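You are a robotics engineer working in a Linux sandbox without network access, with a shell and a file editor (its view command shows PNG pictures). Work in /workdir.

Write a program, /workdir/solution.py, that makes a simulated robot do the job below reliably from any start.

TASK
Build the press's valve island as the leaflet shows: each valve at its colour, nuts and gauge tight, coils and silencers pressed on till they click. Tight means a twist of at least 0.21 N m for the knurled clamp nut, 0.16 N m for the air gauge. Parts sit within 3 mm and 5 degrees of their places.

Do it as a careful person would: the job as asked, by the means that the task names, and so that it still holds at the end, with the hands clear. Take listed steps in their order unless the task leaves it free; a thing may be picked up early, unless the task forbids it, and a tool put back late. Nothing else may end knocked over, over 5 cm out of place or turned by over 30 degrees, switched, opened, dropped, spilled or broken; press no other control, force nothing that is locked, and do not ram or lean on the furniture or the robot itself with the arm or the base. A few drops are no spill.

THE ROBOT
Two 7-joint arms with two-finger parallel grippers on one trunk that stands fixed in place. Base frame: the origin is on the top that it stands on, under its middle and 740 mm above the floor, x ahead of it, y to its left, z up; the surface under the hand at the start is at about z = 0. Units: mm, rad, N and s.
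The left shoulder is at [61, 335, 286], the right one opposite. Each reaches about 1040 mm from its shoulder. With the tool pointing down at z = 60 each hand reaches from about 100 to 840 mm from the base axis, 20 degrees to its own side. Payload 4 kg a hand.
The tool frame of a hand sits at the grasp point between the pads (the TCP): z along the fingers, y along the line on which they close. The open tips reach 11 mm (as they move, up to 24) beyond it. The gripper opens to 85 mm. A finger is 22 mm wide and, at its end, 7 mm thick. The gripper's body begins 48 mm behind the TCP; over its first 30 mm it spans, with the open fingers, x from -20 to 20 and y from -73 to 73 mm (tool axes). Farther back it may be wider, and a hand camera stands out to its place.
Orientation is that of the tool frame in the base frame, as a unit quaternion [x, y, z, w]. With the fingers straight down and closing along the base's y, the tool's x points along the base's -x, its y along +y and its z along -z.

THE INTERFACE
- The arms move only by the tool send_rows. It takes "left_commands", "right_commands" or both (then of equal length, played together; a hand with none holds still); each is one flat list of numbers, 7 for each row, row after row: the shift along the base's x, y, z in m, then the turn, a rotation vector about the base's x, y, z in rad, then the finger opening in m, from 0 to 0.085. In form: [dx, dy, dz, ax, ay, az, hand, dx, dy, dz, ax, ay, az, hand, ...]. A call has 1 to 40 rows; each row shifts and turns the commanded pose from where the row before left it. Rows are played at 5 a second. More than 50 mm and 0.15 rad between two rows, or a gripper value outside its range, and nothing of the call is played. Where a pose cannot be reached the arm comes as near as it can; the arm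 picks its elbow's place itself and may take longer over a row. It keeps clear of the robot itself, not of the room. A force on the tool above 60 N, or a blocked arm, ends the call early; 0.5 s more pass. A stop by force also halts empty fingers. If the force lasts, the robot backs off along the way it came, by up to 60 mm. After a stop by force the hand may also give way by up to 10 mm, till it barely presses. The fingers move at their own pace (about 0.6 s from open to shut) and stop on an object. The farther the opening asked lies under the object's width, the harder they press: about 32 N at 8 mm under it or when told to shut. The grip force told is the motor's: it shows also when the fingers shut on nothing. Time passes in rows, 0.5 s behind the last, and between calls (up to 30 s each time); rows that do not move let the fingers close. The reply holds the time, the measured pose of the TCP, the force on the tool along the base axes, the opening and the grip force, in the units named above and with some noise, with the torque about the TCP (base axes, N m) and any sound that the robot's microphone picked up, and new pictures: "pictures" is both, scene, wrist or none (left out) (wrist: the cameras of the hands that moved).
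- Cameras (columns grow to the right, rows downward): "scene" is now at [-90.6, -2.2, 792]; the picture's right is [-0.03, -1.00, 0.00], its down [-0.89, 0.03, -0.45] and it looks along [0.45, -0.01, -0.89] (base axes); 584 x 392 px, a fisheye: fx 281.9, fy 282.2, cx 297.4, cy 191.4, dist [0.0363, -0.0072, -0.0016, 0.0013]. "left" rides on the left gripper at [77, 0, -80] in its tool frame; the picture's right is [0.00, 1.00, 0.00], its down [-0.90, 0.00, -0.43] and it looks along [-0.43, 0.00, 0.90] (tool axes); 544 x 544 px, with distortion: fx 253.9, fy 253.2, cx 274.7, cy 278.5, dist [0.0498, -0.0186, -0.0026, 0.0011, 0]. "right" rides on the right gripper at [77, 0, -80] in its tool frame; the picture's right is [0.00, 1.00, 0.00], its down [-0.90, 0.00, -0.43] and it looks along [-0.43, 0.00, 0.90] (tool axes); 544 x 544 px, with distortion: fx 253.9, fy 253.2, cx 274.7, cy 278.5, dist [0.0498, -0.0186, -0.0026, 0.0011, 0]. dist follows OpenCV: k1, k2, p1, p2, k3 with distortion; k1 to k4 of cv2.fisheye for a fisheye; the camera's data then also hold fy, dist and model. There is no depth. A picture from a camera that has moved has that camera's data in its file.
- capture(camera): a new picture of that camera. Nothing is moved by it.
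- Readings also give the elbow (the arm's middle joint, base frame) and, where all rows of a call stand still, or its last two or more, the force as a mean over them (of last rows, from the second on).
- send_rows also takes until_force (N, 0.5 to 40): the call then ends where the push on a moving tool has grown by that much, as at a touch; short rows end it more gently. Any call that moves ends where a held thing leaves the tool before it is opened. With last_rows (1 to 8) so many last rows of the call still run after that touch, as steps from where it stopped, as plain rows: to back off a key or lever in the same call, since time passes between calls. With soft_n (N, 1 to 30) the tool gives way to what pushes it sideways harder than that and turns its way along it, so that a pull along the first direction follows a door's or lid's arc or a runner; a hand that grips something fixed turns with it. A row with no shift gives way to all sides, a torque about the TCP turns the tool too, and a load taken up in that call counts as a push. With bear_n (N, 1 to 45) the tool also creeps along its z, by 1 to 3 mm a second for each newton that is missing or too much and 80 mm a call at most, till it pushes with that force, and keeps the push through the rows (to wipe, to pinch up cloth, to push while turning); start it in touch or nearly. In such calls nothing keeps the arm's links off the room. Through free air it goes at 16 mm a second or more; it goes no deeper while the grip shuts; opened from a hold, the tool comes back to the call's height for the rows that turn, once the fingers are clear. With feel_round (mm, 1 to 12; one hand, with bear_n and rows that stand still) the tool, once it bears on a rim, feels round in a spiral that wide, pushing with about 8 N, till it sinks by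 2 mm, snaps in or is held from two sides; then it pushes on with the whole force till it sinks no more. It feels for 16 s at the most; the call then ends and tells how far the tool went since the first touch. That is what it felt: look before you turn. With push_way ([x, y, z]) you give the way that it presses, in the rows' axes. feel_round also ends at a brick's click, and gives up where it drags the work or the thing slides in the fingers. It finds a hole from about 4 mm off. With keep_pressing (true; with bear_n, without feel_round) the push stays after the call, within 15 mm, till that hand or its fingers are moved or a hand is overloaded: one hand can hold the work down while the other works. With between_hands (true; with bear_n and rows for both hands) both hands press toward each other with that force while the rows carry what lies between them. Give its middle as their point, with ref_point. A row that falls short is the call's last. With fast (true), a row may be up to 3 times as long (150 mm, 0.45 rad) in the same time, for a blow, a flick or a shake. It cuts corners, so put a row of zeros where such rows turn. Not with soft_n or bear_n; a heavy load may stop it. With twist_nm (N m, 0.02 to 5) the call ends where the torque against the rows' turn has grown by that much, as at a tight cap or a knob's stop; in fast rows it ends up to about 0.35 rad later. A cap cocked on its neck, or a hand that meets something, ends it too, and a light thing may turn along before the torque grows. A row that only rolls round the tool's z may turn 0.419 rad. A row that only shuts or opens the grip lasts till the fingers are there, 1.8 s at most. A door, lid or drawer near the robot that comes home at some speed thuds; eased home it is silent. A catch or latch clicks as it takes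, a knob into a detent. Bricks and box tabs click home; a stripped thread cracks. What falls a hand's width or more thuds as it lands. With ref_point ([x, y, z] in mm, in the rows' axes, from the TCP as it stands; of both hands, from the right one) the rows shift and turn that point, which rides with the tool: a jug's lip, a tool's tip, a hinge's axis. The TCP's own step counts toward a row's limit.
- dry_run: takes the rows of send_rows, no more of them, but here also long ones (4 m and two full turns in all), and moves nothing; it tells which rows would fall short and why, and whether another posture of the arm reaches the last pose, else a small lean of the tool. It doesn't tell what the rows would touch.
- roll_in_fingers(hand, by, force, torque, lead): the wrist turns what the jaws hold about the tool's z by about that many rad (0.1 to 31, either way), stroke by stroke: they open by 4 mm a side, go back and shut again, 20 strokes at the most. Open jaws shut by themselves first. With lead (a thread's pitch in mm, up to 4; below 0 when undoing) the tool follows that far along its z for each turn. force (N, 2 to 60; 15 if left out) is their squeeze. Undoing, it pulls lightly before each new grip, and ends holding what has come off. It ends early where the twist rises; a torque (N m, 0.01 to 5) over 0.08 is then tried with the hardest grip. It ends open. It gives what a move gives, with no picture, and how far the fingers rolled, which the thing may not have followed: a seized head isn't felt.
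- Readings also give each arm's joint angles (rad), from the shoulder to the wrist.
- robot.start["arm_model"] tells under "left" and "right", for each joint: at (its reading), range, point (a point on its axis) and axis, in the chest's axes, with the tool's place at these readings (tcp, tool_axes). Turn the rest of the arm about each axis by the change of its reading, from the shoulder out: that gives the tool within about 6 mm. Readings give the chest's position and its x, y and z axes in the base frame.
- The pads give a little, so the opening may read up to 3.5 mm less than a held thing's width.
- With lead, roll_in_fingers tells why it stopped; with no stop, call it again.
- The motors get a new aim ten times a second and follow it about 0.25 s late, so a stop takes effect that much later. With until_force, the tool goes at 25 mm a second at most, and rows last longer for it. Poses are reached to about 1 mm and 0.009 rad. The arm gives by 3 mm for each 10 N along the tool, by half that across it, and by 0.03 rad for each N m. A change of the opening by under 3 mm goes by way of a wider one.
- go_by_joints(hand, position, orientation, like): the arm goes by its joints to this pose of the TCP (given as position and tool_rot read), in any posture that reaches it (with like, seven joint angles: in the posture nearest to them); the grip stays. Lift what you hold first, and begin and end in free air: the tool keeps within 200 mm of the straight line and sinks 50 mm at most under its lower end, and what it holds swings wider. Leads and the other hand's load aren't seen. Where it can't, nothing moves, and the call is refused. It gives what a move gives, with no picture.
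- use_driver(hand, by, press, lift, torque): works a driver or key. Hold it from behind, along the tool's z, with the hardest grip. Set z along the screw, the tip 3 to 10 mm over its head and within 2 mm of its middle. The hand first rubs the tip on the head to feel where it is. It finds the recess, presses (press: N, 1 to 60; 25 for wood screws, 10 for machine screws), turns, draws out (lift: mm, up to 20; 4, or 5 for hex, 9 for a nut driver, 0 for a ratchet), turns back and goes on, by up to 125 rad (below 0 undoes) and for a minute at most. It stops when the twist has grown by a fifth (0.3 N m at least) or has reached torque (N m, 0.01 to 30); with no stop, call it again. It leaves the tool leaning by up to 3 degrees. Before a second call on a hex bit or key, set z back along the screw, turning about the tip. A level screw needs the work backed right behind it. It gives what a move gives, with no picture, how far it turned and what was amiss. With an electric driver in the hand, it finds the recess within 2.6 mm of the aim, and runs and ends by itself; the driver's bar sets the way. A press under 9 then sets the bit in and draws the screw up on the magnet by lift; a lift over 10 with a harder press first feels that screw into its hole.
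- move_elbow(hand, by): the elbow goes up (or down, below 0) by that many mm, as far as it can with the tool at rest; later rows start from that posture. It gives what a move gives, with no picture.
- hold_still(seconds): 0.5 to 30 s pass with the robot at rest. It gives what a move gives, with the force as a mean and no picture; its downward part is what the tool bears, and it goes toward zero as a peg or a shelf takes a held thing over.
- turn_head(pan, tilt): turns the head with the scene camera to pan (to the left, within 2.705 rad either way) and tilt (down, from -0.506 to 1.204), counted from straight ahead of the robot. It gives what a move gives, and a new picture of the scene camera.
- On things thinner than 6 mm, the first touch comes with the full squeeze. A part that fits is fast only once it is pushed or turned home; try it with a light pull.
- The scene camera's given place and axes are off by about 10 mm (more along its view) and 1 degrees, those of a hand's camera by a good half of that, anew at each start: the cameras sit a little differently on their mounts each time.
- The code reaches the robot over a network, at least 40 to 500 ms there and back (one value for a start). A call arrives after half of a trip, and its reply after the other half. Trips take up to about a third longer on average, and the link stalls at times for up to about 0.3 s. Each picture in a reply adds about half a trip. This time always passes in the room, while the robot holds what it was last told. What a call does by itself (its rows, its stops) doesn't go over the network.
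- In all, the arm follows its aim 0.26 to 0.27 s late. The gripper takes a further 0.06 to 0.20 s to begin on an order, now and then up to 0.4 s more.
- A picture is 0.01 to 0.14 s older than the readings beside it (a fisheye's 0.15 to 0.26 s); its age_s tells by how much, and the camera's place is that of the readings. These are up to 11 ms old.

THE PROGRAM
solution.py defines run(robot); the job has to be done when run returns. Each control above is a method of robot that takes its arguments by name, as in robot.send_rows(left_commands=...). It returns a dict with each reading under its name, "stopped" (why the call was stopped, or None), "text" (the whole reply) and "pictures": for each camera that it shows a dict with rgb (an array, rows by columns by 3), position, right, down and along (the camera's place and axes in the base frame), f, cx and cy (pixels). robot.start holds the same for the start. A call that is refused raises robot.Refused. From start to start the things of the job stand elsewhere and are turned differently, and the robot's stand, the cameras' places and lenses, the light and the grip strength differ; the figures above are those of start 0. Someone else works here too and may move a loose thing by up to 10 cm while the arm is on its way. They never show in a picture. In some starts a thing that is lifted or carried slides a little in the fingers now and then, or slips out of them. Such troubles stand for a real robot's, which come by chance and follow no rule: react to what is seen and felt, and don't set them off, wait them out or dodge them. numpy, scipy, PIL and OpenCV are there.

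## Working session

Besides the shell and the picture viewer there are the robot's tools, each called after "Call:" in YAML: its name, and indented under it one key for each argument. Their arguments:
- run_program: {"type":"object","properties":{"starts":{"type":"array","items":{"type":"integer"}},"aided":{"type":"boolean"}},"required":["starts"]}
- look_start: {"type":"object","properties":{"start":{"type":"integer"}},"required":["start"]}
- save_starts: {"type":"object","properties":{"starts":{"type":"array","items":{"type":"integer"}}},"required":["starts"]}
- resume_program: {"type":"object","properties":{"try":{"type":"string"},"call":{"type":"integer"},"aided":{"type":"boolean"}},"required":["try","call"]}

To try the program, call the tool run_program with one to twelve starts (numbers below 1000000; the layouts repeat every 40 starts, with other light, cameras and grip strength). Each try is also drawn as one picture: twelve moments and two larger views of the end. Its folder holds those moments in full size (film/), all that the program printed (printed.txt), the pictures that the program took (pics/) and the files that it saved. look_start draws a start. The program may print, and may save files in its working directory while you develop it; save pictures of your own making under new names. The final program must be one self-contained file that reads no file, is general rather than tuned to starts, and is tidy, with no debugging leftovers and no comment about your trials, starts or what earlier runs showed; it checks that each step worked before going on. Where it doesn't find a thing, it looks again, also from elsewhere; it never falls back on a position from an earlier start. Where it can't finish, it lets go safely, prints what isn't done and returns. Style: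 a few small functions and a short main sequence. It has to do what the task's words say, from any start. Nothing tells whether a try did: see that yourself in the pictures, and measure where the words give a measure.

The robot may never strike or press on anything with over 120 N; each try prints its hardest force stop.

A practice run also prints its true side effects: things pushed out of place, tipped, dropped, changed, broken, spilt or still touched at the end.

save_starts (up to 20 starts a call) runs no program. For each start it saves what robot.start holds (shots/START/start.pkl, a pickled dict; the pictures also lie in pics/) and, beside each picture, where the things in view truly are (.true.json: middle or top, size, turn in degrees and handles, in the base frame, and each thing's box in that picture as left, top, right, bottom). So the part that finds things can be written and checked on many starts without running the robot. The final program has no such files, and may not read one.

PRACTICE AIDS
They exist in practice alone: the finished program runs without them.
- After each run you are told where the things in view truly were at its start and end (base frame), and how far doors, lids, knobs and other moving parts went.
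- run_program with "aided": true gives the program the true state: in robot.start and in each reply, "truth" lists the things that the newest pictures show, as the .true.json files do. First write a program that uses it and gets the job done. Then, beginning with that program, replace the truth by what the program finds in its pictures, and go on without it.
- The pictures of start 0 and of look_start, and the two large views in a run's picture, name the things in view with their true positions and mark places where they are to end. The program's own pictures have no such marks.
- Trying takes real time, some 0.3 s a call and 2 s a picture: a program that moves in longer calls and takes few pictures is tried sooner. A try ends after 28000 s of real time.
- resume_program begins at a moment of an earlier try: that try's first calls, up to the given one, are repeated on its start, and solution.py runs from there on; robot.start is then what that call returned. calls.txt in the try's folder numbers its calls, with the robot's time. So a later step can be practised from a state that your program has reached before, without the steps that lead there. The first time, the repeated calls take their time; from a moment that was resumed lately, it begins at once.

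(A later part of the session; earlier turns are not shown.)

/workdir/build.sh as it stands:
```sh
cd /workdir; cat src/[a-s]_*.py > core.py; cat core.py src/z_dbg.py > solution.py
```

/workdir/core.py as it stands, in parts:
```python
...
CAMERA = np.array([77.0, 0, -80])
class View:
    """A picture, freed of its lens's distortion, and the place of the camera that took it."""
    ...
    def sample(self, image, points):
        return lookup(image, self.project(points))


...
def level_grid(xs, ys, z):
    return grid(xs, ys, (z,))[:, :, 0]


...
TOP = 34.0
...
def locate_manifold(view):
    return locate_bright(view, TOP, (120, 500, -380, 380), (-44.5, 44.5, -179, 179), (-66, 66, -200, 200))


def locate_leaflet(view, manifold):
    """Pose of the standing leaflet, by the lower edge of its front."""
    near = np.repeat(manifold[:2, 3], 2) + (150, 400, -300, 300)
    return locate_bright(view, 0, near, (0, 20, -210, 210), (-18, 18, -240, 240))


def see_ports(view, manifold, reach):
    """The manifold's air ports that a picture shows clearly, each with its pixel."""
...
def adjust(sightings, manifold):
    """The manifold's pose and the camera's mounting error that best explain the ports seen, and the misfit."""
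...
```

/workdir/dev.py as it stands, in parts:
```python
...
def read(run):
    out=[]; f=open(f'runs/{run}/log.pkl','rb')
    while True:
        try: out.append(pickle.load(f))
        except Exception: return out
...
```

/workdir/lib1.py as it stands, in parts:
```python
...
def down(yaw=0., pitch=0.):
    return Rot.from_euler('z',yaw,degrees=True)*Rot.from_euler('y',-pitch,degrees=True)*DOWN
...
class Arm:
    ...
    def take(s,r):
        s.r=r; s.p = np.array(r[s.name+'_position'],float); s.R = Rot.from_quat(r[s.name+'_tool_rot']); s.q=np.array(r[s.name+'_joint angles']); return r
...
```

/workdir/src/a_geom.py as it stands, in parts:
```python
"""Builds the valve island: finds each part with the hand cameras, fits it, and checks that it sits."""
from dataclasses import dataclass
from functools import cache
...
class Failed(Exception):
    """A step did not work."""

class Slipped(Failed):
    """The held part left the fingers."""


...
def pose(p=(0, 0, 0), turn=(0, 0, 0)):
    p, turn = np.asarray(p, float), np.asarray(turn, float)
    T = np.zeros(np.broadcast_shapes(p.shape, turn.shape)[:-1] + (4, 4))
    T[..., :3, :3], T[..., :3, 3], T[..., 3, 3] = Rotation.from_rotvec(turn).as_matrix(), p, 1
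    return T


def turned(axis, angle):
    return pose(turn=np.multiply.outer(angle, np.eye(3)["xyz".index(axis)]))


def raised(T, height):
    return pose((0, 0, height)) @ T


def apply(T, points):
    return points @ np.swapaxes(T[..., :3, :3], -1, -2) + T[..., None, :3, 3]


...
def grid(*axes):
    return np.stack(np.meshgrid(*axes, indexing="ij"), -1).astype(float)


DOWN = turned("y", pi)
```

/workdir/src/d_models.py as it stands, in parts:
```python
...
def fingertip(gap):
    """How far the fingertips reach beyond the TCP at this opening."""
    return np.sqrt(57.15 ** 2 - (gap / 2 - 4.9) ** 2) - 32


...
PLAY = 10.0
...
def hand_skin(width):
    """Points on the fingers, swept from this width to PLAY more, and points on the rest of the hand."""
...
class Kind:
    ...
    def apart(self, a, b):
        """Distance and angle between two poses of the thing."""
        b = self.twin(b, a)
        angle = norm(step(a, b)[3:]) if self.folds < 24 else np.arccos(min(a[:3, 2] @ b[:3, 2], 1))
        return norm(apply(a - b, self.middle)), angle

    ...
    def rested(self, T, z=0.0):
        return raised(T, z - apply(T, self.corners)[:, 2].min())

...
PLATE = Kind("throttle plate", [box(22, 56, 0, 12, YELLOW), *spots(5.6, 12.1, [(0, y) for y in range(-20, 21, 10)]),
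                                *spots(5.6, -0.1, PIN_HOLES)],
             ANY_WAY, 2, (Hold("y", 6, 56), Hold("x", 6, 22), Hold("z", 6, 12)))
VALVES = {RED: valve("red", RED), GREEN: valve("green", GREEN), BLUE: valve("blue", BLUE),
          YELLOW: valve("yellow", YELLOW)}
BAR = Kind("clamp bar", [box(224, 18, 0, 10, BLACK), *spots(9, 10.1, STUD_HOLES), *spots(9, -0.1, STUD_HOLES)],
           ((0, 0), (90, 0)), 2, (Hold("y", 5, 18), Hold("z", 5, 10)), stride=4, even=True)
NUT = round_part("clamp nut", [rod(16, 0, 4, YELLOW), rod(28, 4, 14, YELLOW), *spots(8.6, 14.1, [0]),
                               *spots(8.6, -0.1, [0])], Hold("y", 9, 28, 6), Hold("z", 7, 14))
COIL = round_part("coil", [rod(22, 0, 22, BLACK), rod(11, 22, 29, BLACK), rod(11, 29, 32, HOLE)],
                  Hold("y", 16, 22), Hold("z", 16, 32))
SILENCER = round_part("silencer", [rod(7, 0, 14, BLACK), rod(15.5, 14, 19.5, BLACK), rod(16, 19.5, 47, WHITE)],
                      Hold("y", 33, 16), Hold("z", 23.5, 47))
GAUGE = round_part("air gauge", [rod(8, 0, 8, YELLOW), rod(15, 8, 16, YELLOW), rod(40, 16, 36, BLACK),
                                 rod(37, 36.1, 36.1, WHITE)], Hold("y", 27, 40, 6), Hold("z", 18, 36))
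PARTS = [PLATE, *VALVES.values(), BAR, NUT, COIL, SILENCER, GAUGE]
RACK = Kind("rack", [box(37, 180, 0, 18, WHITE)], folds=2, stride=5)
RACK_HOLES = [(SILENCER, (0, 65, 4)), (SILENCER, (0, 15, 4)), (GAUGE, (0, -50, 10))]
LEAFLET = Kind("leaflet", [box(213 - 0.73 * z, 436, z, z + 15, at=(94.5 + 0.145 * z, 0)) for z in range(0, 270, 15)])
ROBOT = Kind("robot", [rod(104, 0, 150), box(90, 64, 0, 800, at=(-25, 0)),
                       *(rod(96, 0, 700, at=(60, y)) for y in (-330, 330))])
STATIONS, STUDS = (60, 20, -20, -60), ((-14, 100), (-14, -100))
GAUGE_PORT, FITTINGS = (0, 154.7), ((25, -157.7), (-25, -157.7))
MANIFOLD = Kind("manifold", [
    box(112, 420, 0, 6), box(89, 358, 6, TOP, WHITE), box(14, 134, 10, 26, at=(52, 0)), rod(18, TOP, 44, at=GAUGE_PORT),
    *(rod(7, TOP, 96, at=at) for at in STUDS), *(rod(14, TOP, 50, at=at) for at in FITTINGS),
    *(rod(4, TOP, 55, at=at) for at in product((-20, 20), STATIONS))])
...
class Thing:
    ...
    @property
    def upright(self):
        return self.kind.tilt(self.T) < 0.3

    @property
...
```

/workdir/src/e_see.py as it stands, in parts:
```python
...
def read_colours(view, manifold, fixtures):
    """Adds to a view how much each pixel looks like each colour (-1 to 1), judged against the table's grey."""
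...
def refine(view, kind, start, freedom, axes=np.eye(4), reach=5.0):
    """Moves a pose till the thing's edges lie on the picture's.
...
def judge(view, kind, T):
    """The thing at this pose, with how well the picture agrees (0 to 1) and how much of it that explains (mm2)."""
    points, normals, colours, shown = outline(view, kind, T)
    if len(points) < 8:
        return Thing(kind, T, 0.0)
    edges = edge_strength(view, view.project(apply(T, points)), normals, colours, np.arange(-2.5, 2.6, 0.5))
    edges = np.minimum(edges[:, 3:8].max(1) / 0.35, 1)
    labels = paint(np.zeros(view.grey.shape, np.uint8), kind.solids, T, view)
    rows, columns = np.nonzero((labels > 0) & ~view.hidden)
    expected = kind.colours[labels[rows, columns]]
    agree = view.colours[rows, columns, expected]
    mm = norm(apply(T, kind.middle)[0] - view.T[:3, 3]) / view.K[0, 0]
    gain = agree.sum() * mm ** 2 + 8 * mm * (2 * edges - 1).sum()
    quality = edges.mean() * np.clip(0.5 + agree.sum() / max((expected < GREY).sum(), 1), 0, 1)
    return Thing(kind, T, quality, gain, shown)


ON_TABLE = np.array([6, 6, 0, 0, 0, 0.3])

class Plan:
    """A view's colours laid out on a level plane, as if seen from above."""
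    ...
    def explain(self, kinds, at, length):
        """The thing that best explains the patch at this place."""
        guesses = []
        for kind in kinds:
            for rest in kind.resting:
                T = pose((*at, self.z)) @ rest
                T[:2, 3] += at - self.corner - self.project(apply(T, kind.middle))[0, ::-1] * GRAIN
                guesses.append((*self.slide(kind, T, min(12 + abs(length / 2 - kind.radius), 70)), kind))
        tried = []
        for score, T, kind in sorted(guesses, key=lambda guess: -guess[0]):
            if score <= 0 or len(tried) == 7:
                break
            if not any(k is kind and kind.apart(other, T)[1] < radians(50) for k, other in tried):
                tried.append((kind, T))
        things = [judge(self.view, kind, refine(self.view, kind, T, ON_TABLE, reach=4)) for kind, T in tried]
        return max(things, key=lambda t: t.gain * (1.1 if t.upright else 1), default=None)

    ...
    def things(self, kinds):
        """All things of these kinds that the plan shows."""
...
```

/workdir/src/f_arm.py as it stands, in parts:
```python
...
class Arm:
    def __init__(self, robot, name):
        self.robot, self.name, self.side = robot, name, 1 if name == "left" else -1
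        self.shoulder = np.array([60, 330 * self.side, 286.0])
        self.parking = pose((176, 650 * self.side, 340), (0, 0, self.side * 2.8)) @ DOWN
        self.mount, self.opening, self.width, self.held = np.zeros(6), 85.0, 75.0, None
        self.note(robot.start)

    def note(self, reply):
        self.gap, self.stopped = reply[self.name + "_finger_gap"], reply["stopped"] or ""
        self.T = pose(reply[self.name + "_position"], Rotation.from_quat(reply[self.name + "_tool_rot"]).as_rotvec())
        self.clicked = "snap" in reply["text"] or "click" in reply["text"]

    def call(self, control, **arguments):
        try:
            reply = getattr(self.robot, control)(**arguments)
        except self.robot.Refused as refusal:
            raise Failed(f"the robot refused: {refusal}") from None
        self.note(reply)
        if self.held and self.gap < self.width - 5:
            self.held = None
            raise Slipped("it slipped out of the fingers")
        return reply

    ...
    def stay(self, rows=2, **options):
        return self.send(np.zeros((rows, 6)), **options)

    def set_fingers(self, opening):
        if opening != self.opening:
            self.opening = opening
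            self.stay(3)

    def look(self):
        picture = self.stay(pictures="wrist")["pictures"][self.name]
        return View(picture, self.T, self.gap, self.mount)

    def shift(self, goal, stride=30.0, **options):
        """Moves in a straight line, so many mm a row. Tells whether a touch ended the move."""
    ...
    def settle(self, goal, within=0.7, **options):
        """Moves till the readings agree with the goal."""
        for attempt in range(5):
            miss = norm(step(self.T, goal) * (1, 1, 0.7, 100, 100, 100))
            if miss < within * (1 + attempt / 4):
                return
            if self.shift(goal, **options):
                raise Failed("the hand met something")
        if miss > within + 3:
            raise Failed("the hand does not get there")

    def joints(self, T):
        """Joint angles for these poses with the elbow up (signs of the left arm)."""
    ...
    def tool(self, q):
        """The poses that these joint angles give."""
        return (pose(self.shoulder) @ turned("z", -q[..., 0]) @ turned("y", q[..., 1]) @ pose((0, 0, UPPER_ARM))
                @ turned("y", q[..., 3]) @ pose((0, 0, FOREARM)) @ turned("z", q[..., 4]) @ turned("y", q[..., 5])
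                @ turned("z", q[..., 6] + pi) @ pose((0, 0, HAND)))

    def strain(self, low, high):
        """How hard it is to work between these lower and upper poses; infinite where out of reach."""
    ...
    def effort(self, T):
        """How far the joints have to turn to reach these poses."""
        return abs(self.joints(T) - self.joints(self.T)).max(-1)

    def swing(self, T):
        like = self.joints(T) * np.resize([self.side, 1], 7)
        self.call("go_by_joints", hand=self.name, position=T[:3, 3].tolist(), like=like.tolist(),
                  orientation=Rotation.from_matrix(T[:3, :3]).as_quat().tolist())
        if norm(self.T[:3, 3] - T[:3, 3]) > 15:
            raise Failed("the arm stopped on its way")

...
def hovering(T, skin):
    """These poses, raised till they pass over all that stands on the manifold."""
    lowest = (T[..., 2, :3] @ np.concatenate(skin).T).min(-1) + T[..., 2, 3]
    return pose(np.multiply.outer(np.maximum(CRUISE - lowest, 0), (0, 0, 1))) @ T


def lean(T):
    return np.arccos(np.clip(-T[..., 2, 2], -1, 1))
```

```bash
cd /workdir && cat t7.py | head -30; cat > src/g_bench.py <<'E'


# ---------------------------------------------------------------- what is on the bench, and moving about over it

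class Relief:
    """Height maps of the things (1 mm a cell), widened by growing margins."""
    CORNER, SIZE = np.array([-400, -950]), (1400, 1900)

    def __init__(self, things):
        heights, self.maps = np.zeros(self.SIZE, np.int16), []
        for corners in sorted((apply(t.T, s.corners) for t in things for s in t.kind.solids), key=lambda c: max(c[:, 2])):
            cells = cv2.convexHull(np.int32(corners[:, :2] - self.CORNER)[:, ::-1].copy())
            cv2.fillConvexPoly(heights, cells, round(max(corners[:, 2])))
        for margin in range(1, 23):
            heights = cv2.dilate(heights, cv2.getStructuringElement(margin % 2, (3, 3)))
            if margin in (2, 6, 12, 22):
                self.maps.append(heights)

    def cells(self, points):
        return np.ravel_multi_index(tuple(np.int32(points[..., k] - self.CORNER[k]) for k in (0, 1)), self.SIZE, "clip")

    def crowding(self, T, skin):
        """How near the hand comes to things on its way down to these poses; infinite where it would touch."""
        cost = np.zeros(len(T))
        for points, maps in zip(skin, (self.maps, self.maps[1:])):
            points = apply(np.float32(T), np.float32(points))
            cells, under = self.cells(points), points[..., 2] - 1.4
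            for heights, price in zip(maps, (np.inf, 0.8, 0.3)):
                cost = np.maximum(cost, np.where((heights.take(cells) > under).any(-1), price, 0))
        return cost

    def room(self, points):
        """The distance from these points to the nearest thing."""
        return cv2.distanceTransform(np.uint8(self.maps[0] == 0), cv2.DIST_L2, 3).take(self.cells(points))


STANCES = (pose(turn=grid(*[radians([-30, -15, 0, 15, 30])] * 2, (0,)).reshape(-1, 3))[:, None]
           @ turned("z", np.arange(24) * pi / 12) @ DOWN).reshape(-1, 4, 4)
FOLDING = np.array([0, 1, 0, 1, 1, 1, 0])


class Bench:
    def __init__(self, robot):
        self.robot, self.arms = robot, [Arm(robot, "left"), Arm(robot, "right")]
        self.arm, self.manifold, self.leaflet = self.arms[0], None, None
        self.loose, self.fitted, self.shunned = [], [], []

    @property
    def fixtures(self):
        leaflet = pose(self.manifold[:3, 3]) @ self.leaflet
        return [Thing(MANIFOLD, self.manifold), Thing(LEAFLET, leaflet), Thing(ROBOT, np.eye(4)), *self.fitted]

    def known(self, kind):
        return [thing for thing in self.loose if thing.kind is kind]

    def relief(self, without=None):
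        return Relief([thing for thing in self.fixtures + self.loose if thing is not without])

    def rate(self, T, skin, relief):
        """For each arm, the cost of working at each of these poses; infinite where it cannot."""
        costs, fit = np.full((2, *T.shape[:-2]), np.inf), lean(T) < radians(61)
        crowding = relief.crowding(T[fit], skin)
        fit[fit] = crowding < np.inf
        low, high = T[fit], hovering(T[fit], skin)
        for arm, cost in zip(self.arms, costs if len(low) else ()):
            shunned = sum((norm(low[:, :2, 3] - pose_[:2, 3], axis=1) < 30) & (np.sum(low * pose_[:4, :4] * ROTATION, (1, 2)) > 2.85)
                          for by, pose_ in self.shunned if by is arm)
            cost[fit] = (crowding[crowding < np.inf] + arm.strain(low, high) + 2 * lean(low) ** 2
                         + 0.08 * arm.effort(high) + 0.3 * (arm is not self.arm) + 3 * shunned)
        return costs

    def easiest(self, T, skin, relief, arms, extra=0):
        """The one of these arms and the one of these poses that cost least."""
        costs = (self.rate(T, skin, relief) + extra)[[self.arms.index(arm) for arm in arms]]
        if costs.min() == np.inf:
            raise Failed("no hand can get there")
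        arm, best = np.unravel_index(costs.argmin(), costs.shape)
        return arms[arm], T[best]

    def use(self, arm):
        if arm is not self.arm:
            self.travel(self.arm.parking)
            self.arm = arm

    def travel(self, goal):
        """Takes the hand to the goal, folding the arm in on the way where it would touch something."""
        arm, relief = self.arm, self.relief()
        arm.goal = goal
        start, end, tucked = arm.joints(np.array([arm.T, goal, arm.parking]))
        if abs(end - start).max() < 0.2:
            return arm.settle(goal, 1.5)
        for first, last in sorted(product((0, 0.3, 0.6, 1), repeat=2), key=sum):
            stops = [start, start + first * FOLDING * (tucked - start), end + last * FOLDING * (tucked - end), end]
            legs = [(a, b) for a, b in zip(stops, stops[1:]) if abs(a - b).max() > 1e-6]
            path = raised(arm.tool(np.concatenate([np.linspace(*leg, 40) for leg in legs])), -8)
            crowding = relief.crowding(path, arm.skin())
            if crowding.max() <= max(crowding[0], crowding[-1], 0.3):
                break
        for a, b in legs:
            for q in np.linspace(a, b, int(abs(a - b)[0] / 1.2) + 2)[1:]:
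                arm.swing(arm.tool(q))

    def aim_camera(self, target, distance, ray=(-0.12, 0), side=None, arms=None):
        """Brings a camera to see the target along this ray (tool axes), if possible from this side of the hand."""
        T, skin = STANCES.copy(), hand_skin(75)
        T[:, :3, 3] = target - T[:, :3, :3] @ (CAMERA + distance * np.array([*ray, 1]))
        extra = 0 if side is None else -2 * T[:, :2, 0] @ side
        arm, T = self.easiest(hovering(T, skin), skin, self.relief(), arms or self.arms, extra)
        self.use(arm)
        arm.open(75)
        self.travel(T)

    def look(self):
        return read_colours(self.arm.look(), self.manifold, self.fixtures)

    def observe(self):
        """Takes a picture and brings the list of loose things up to date. Returns those that it shows."""
        view = self.look()
        seen = Plan(view, self.arm.T[:3, 3], 1.1 * view.T[2, 3], view.free).things(PARTS + [RACK])
        again = [examine(view, thing.kind, thing.T, ON_TABLE) for thing in self.loose]
        unseen = [old for old, new in zip(self.loose, again) if new.shown < 0.7]
        seen += [new for new in again if new.shown >= 0.7]
        for rack in [thing for thing in seen + unseen if thing.kind is RACK and thing.quality > 0.5][:1]:
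            seen += [examine(view, kind, rack.T @ twin @ pose(at), ON_TABLE / 3)
                     for twin in RACK.twins for kind, at in RACK_HOLES]
        self.loose = []
        for thing in sorted(seen + unseen, key=lambda t: (t.shown < 0.7, t not in unseen and t.shown < 0.7, -t.merit)):
            if thing.quality > 0.55 and thing.gain > 0 and not any(map(thing.overlaps, self.loose)):
                self.loose.append(thing)
        return [thing for thing in self.loose if thing in seen]
E
cat > src/h_job.py <<'E'


# ---------------------------------------------------------------- getting one's bearings

SIGHTS = [(300, (-0.15, 0), None), (200, (-0.3, 0.4), (0, 1)), (200, (0.1, -0.2), (1, 0)),
          (280, (-0.3, -0.5), (0, -1)), (200, (-0.3, 0.1), (-1, 0))]
LOOKOUTS = level_grid((-290, -120, 120, 350), (-600, -360, -120, 120, 360, 600), 0).reshape(-1, 3)


def find_manifold(bench):
    """Clears the head camera's view and finds the manifold and the leaflet roughly."""
    for arm in bench.arms:
        arm.settle(raised(arm.T, max(0, 330 - arm.T[2, 3])), 30)
        arm.swing(arm.parking)
    for pan, tilt in ((0, 1.15), (0.25, 1.0), (-0.25, 1.0), (0, 0.85)):
        view = View(bench.robot.turn_head(pan=pan, tilt=tilt)["pictures"]["scene"])
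        manifold = locate_manifold(view)
        leaflet = None if manifold is None else locate_leaflet(view, manifold)
        if leaflet is not None:
            bench.manifold, bench.leaflet = manifold, pose(-manifold[:3, 3]) @ leaflet
            return
    raise Failed("the manifold and its leaflet are not to be seen")


def calibrate(bench, arm):
    """Measures the manifold's pose and how this hand's camera is mounted, from several sides."""
    sightings = []
    for distance, ray, side in 2 * SIGHTS:
        with bench.trying():
            bench.aim_camera(apply(bench.manifold, np.array([0, 0, TOP]))[0], distance, ray, side, [arm])
            sightings += see_ports(arm.look(), bench.manifold, 18 if sightings else 50)
        if sightings:
            bench.manifold, arm.mount, misfit = adjust(sightings, bench.manifold)
            if len(sightings) >= len(SIGHTS) and misfit < 0.6:
                return
    raise Failed(f"the {arm.name} camera does not show the manifold clearly")


def read_labels(bench):
    """The valves in the order of the colour labels on the manifold's front."""
    labels = apply(bench.manifold, grid((-44.5,), STATIONS, (18, 20, 22))[0])
    for side in ((-1, 0), (-0.8, 0.6), (-0.8, -0.6)):
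        with bench.trying():
            bench.aim_camera(labels.mean((0, 1)), 200, (-0.5, 0), side)
            view = bench.look()
            scores = view.sample(view.colours, labels).mean(1)
            order = max(permutations(VALVES), key=lambda order: scores[range(4), order].sum())
            if scores[range(4), order].min() > 0:
                return [VALVES[colour] for colour in order]
    raise Failed("the colour labels cannot be read")


def search(bench, kinds, near):
    """Looks over the bench, beginning near this point, till it knows a part for each entry of kinds."""
    places = apply(bench.manifold, LOOKOUTS)
    places = [near, *sorted(places, key=lambda place: norm(place - near))]
    for place in places:
        if all(len(bench.known(kind)) >= kinds.count(kind) for kind in kinds):
            return
        with bench.trying():
            bench.aim_camera(place, 340)
            bench.observe()


def survey(bench):
    """Looks over the bench around the manifold, from left to right."""
    places = apply(bench.manifold, level_grid((-120, 150), (360, 120, -120, -360), 0))
    for place in places.swapaxes(0, 1).reshape(-1, 3):
        with bench.trying():
            bench.aim_camera(place, 340)
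            bench.observe()


# ---------------------------------------------------------------- taking a part and setting it down

TILTS = np.concatenate([DOWN @ turned(axis, radians(np.arange(-60, 61, 15))) for axis in "xy"])
SPOTS = level_grid(np.arange(130, 600, 25), np.arange(-250, 251, 25), 0).reshape(-1, 3)
IN_HAND = np.array([3, 0.4, 3, 0.004, 0.12, 0.008])


def setting(kind, held, width):
    """For each tilt of the hand and each pose in it: the cost of setting the part down so, and the hand's height."""
    T = TILTS[:, None] @ held
    foot = (T[..., 2, :3] @ kind.corners.T).min(-1) + T[..., 2, 3]
    hand = (TILTS[:, 2, :3] @ np.concatenate(hand_skin(width)).T).min(-1)[:, None] - 2
    return 3 * kind.tilt(T) + 0.2 * np.maximum(foot - hand, 0) + lean(TILTS)[:, None] ** 2, -np.minimum(foot, hand)


def choose_grasp(bench, seat):
    """The best part, arm, width and hand pose: for going straight to the seat, or else by way of the table."""
    options, kind, everything = [], seat.kind, bench.relief()
    reliefs = {thing: bench.relief(without=thing) for thing in bench.known(kind)}
    for hold in kind.holds:
        skin, grasps = hand_skin(hold.width), hold.grasps
        onward = np.minimum(bench.rate(seat.T @ kind.twins[:, None] @ grasps, skin, everything).min(1),
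                            8 + setting(kind, inv(grasps), hold.width)[0].min(0))
        for thing, relief in reliefs.items():
            T = thing.T @ kind.twins[:, None] @ grasps
            costs = bench.rate(T, skin, relief) + onward[:, None] + hold.costs + 3 * (1 - thing.quality)
            arm, *best = np.unravel_index(costs.argmin(), costs.shape)
            options.append((costs.min(), thing, bench.arms[arm], hold.width, T[*best]))
    if not options or min(cost for cost, *_ in options) == np.inf:
        raise Failed("there is none within reach")
    return min(options, key=lambda option: option[0])[1:]


def approach(bench, seat):
    """Brings a hand over a part that it has just seen from close by. Returns the part and the pose to grip it at."""
    seen = []
    for _ in range(6):
        thing, arm, width, goal = choose_grasp(bench, seat)
        sure = thing in seen and norm((thing.middle - bench.arm.T[:3, 3])[:2]) < 70
        bench.use(arm)
        arm.open(width)
        bench.travel(hovering(goal, arm.skin()))
        if sure:
            return thing, goal
        seen = bench.observe()
    raise Failed("it is not where it seemed to be")


def pick(bench, thing, goal):
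    """Goes down round the part, checks that it is still there, grips and lifts it."""
    arm, grasp = bench.arm, inv(thing.T) @ goal
    arm.settle(hovering(goal, arm.skin()), 1.2)
    arm.settle(goal, 1.5, stride=5, until_force=5)
    seen = examine(bench.look(), thing.kind, thing.T, ON_TABLE / 2, reach=7)
    if seen.quality < 0.5 or thing.kind.apart(seen.T, thing.T)[0] > 5:
        raise Failed("it has been moved")
    arm.settle(seen.T @ grasp, 1.0, until_force=5)
    offset = apply(inv(arm.T) @ seen.T - inv(grasp), thing.kind.middle)[0]
    arm.set_fingers(max(arm.width - 10, 0))
    if abs(arm.gap - arm.width) > 3.5:
        raise Blocked("the fingers did not close on it")
    arm.held = Thing(thing.kind, pose(offset * (1, 0, 1)) @ inv(grasp))
    bench.loose.remove(thing)
    arm.rise()


def follow_held(bench):
    """Looks how the part sits in the fingers now, and returns its pose."""
    arm, view = bench.arm, bench.look()
    kind, pad = arm.held.kind, pose((0, 0, fingertip(arm.width) - 4))
    same = examine(view, kind, arm.T @ arm.held.T, IN_HAND / 4, arm.T)
    slides = [pose((x, 0, z)) @ pad @ turned("y", pitch) @ inv(pad)
              for x, z, pitch in product((-4, 0, 4), (-4, 0, 4), (-0.15, 0, 0.15))]
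    slid = max((examine(view, kind, arm.T @ slide @ arm.held.T, IN_HAND, arm.T) for slide in slides),
               key=lambda thing: thing.quality)
    best = slid if slid.quality > same.quality + 0.06 else same
    arm.held = Thing(kind, inv(arm.T) @ best.T, best.quality)
    return best.T


def set_down(bench):
    """Stands the held part on a free spot that both hands reach, as nearly upright as the hand can turn it."""
    follow_held(bench)
    arm, relief, kind = bench.arm, bench.relief(), bench.arm.held.kind
    costs, heights = (values[:, 0] for values in setting(kind, arm.held.T[None], arm.width))
    spots_ = SPOTS[np.all([abs(norm((SPOTS - a.shoulder)[:, :2], axis=1) - 480) < 170 for a in bench.arms], axis=0)]
    room = relief.room(spots_)
    best, tilt = np.argsort(-room)[:20], costs.argmin()
    T = turned("z", np.arange(24) * pi / 12) @ TILTS[tilt]
    T = pose(spots_[best] + (0, 0, heights[tilt] + 2))[:, None] @ T
    _, goal = bench.easiest(T.reshape(-1, 4, 4), arm.skin(), relief, [arm], np.repeat(-room[best].clip(0, 110) / 25, 24))
    bench.travel(hovering(goal, arm.skin()))
    arm.settle(raised(goal, 6), 1.0, stride=5, until_force=5)
    arm.shift(raised(goal, -2.5), 1.0, until_force=3)
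    bench.loose.append(Thing(kind, kind.rested(arm.T @ arm.held.T)))
    arm.let_go()
    bench.observe()


# ---------------------------------------------------------------- fitting a part

@dataclass(eq=False)
class Seat:
    """Where a part goes: its pose, the height above it where it first meets its pin or hole, and how it is fastened."""
    kind: Kind
    T: np.ndarray
    entry: float
    press: float = 0
    torque: float = 0
    lead: float = 0
    thread: float = 0


def seats_on(manifold, valves):
    """The seats in the leaflet's order."""
    def at(x, y, z):
        return manifold @ pose((x, y, z), (0, 0, -pi / 2))

    return [Seat(GAUGE, at(*GAUGE_PORT, 36), 8, torque=0.22, lead=1.0, thread=4),
            *(Seat(PLATE, at(0, y, 34), 21) for y in STATIONS),
            *(Seat(kind, at(0, y, 46), 9) for kind, y in zip(valves, STATIONS)),
            Seat(BAR, at(-14, 0, 76), 20),
            *(Seat(NUT, at(*stud, 86), 10, torque=0.3, lead=1.25, thread=6) for stud in STUDS),
            *(Seat(COIL, at(14, y, 76), 18, press=18) for y in STATIONS),
            *(Seat(SILENCER, at(*fitting, 36.5), 13.5, press=18) for fitting in FITTINGS)]


def seating_pose(bench, seat):
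    """The hand's pose with the held part on its seat, or None if the hand cannot get there."""
    arm = bench.arm
    with suppress(Failed):
        return bench.easiest(seat.T @ seat.kind.twins @ inv(arm.held.T), hand_skin(arm.width), bench.relief(), [arm])[1]


def sits(seat, T, above=0.0):
    """Whether a part at this pose is on its seat, or by so much above it."""
    height = np.clip(apply(T - seat.T, seat.kind.middle)[0, 2], 0, above)
    distance, angle = seat.kind.apart(raised(seat.T, height), T)
    return distance < 2.2 and angle < (0.03 if seat.kind is BAR else 0.09)


def push_home(arm, seat, goal):
    """Lowers the part till it touches, feels for the way in, and presses. Tells whether it clicked."""
    arm.settle(raised(goal, seat.entry + 5), 0.6, stride=5, until_force=5)
    arm.shift(raised(goal, -2), 1.5, until_force=4)
    clicked = arm.clicked
    if arm.T[2, 3] > goal[2, 3] + seat.thread + 1 or (seat.press and not clicked):
        arm.stay(3, bear_n=seat.press or 8, feel_round=3, push_way=[0, 0, -1])
    return clicked or arm.clicked


def insert(bench, seat):
    """Puts the held part on its seat and keeps hold of it. Tells whether the hand could get there."""
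    arm, clicked = bench.arm, False
    for attempt in range(5):
        goal = seating_pose(bench, seat)
        if goal is None:
            return False
        bench.travel(hovering(goal, arm.skin()))
        before = arm.T @ arm.held.T
        if not sits(Seat(seat.kind, before, 0), follow_held(bench)):
            continue
        goal = seat.kind.twin(seat.T, arm.T @ arm.held.T) @ inv(arm.held.T)
        arm.settle(hovering(goal, arm.skin()), 1.2)
        clicked |= push_home(arm, seat, goal)
        if sits(seat, follow_held(bench), seat.thread) and (clicked or not seat.press):
            return True
        arm.rise()
    raise Failed("it does not go onto its seat")


def grip_from_above(bench, seat):
    """Sets the open fingers round a part that is on its thread, with the tool along its axis."""
    hold = seat.kind.holds[0]
    skin = hand_skin(hold.width)
    arm, goal = bench.easiest(raised(seat.T, seat.thread / 2) @ seat.kind.twins @ hold.grasps[0], skin,
                              bench.relief(), bench.arms)
    bench.use(arm)
    arm.open(hold.width)
    bench.travel(hovering(goal, skin))
    arm.settle(hovering(goal, skin), 1.2)
    arm.settle(goal, stride=5, until_force=5)


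def tighten(bench, seat):
    """Screws the part down till the torque is reached; backs it off first if it binds before it is down."""
    for attempt in range(4):
        with bench.trying():
            arm = bench.arm
            if not arm.held or lean(arm.T) > 0.05 or norm((arm.T - seat.T)[:2, 3]) > 2:
                arm.let_go()
                grip_from_above(bench, seat)
            if bench.arm.screw(seat.torque, seat.lead, undo=attempt > 1) and in_place(bench, seat):
                return
    raise Failed("it does not get tight")


def in_place(bench, seat):
    """Lets go, and looks from above whether the part sits where it belongs."""
    bench.arm.let_go()
    seen = examine(bench.look(), seat.kind, seat.T, ON_SEAT)
    return seen.quality > 0.3 and sits(seat, seen.T)


ON_SEAT = np.array([0.7, 0.7, 3, 0.02, 0.02, 0.02])


def fit(bench, seat, wanted):
    """Fetches a part and fixes it on its seat, trying again when something goes wrong."""
    for _ in range(12):
        with bench.trying():
            bench.arm.rise()
            if bench.arm.held:
                set_down(bench)
            if bench.lost is not None or not bench.known(seat.kind):
                near, bench.lost = bench.arm.T[:3, 3] * (1, 1, 0) if bench.lost is None else bench.lost, None
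                search(bench, [seat.kind] * wanted, near)
            pick(bench, *approach(bench, seat))
            if insert(bench, seat) and (seat.torque or in_place(bench, seat)):
                break
    else:
        raise Failed(f"the {seat.kind.name}: {bench.trouble}")
    if seat.torque:
        tighten(bench, seat)
    bench.fitted.append(Thing(seat.kind, seat.T))


def get_ready(bench):
    """Finds the manifold, the cameras' mounts and the parts. Returns the seats to be filled."""
    find_manifold(bench)
    for arm in bench.arms[::-1]:
        calibrate(bench, arm)
    seats = seats_on(bench.manifold, read_labels(bench))
    survey(bench)
    return seats


def stand_back(bench):
    """Puts down what is still held and takes the hand away."""
    with bench.trying():
        bench.arm.rise()
        if bench.arm.held:
            set_down(bench)
    with bench.trying():
        if bench.manifold is not None:
            bench.travel(bench.arm.parking)


def run(robot):
    bench, seats = Bench(robot), None
    try:
        seats = get_ready(bench)
        while seats:
            fit(bench, seats[0], sum(seat.kind is seats[0].kind for seat in seats))
            seats.pop(0)
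        print("The valve island is built.")
    except Failed as why:
        print(f"Stopped: {why}. Not fitted:", ", ".join(seat.kind.name for seat in seats) if seats else "every part")
    stand_back(bench)
E
python3 - <<'E'
s=open('/workdir/src/a_geom.py').read()
s=s.replace('''class Slipped(Failed):''','''class Blocked(Failed):
    """The hand could not work at the pose that was chosen."""


class Slipped(Failed):''').replace("from dataclasses","from contextlib import contextmanager, suppress\nfrom dataclasses")
open('/workdir/src/a_geom.py','w').write(s)

s=open('/workdir/src/f_arm.py').read()
s=s.replace('raise Failed(f"the robot refused','raise Blocked(f"the robot refused').replace('Failed("the hand met','Blocked("the hand met').replace('Failed("the hand does','Blocked("the hand does').replace('Failed("the arm stopped','Blocked("the arm stopped')
s=s.replace('''        self.note(robot.start)
''','''        self.note(robot.start)
        self.goal = self.T
''')
s=s.replace('''    def look(self):''','''    def open(self, width):
        """Opens the fingers enough for a thing of this width."""
        self.held, self.width = None, width
        self.set_fingers(width + PLAY)

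    def rise(self):
        if not self.held:
            self.open(self.width)
        self.settle(hovering(self.T, self.skin()), 5)

    def let_go(self):
        self.open(self.width)
        if lean(self.T) > 0.1:
            self.shift(self.T @ pose((0, 0, -15)), 8)
        self.rise()

    def screw(self, torque, lead, undo):
        """Turns what is between the fingers till it takes this torque. Tells whether it did."""
        self.held = self.opening = None
        if undo:
            self.call("roll_in_fingers", hand=self.name, by=-8, force=30, lead=-lead)
        for _ in range(6):
            self.call("roll_in_fingers", hand=self.name, by=31, force=15, torque=torque, lead=lead)
            if "torque asked for" in self.stopped:
                return True
        return False

    def look(self):''')
open('/workdir/src/f_arm.py','w').write(s)

s=open('/workdir/src/g_bench.py').read()
s=s.replace('''        self.loose, self.fitted, self.shunned = [], [], []
''','''        self.loose, self.fitted, self.shunned = [], [], []
        self.lost, self.trouble = None, None

    @contextmanager
    def trying(self):
        """Notes what goes wrong in a step, so that the next try can do better."""
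        try:
            yield
        except Failed as why:
            self.trouble = why
            if isinstance(why, Blocked):
                self.shunned.append((self.arm, self.arm.goal))
            if isinstance(why, Slipped):
                self.lost = self.arm.T[:3, 3] * (1, 1, 0)
''')
s=s.replace('''            shunned = sum((norm(low[:, :2, 3] - pose_[:2, 3], axis=1) < 30) & (np.sum(low * pose_[:4, :4] * ROTATION, (1, 2)) > 2.85)
                          for by, pose_ in self.shunned if by is arm)''','''            shunned = sum((norm((low - bad)[:, :2, 3], axis=1) < 30) & (norm((low - bad)[:, :3, :3], axis=(1, 2)) < 0.5)
                          for by, bad in self.shunned if by is arm)''')
open('/workdir/src/g_bench.py','w').write(s)

s=open('/workdir/src/e_see.py').read()
s=s.replace('''ON_TABLE = np''','''def examine(view, kind, T, freedom, axes=np.eye(4), reach=4.0):
    return judge(view, kind, refine(view, kind, T, freedom, axes, reach))


ON_TABLE = np''')
s=s.replace("judge(self.view, kind, refine(self.view, kind, T, ON_TABLE, reach=4))","examine(self.view, kind, T, ON_TABLE)")
s=s.replace("key=lambda t: t.gain * (1.1 if t.upright else 1), default","key=lambda thing: thing.merit, default")
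s=s.replace("return Thing(kind, T, 0.0)","return Thing(kind, T, 0.0, shown=0.0)")
open('/workdir/src/e_see.py','w').write(s)
s=open('/workdir/src/d_models.py').read()
s=s.replace('''    def upright(self):
        return self.kind.tilt(self.T) < 0.3
''','''    def merit(self):
        return self.gain * (1.1 if self.kind.tilt(self.T) < 0.3 else 1)
''')
open('/workdir/src/d_models.py','w').write(s)
E
sh build.sh; python3 -c "
import time; t=time.time(); import core; print(time.time()-t)"
```

```text
import core as S, numpy as np, pickle, time
from dev import *
np.set_printoptions(suppress=True,linewidth=200)
out={}
for s in (2,3,8,9,10,11,19,21):
    V=views(S,f'013_start{s}'); M0=S.locate_manifold(V[0])
    for h,W in (('left',V[6:11]),('right',V[16:21])):
        t=time.time(); M=M0; mount=np.zeros(6); ss=[]
        for v in [W[i] for i in (2,0,1,3,4)]:
            ss+=S.see_ports(v.remount(mount),M,18 if ss else 50)
            if ss: M,mount,e=S.adjust(ss,M)
        print(s,h,[len(x[1]) for x in ss],M[:2,3].round(2),np.degrees(np.arctan2(M[1,0],M[0,0])).round(2),mount[:3].round(1),np.degrees(mount[3:]).round(2),round(e,3),round(time.time()-t,1))
        out[s,h]=(M,mount)
pickle.dump(out,open('cal13.pkl','wb'))
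1.3687093257904053
```

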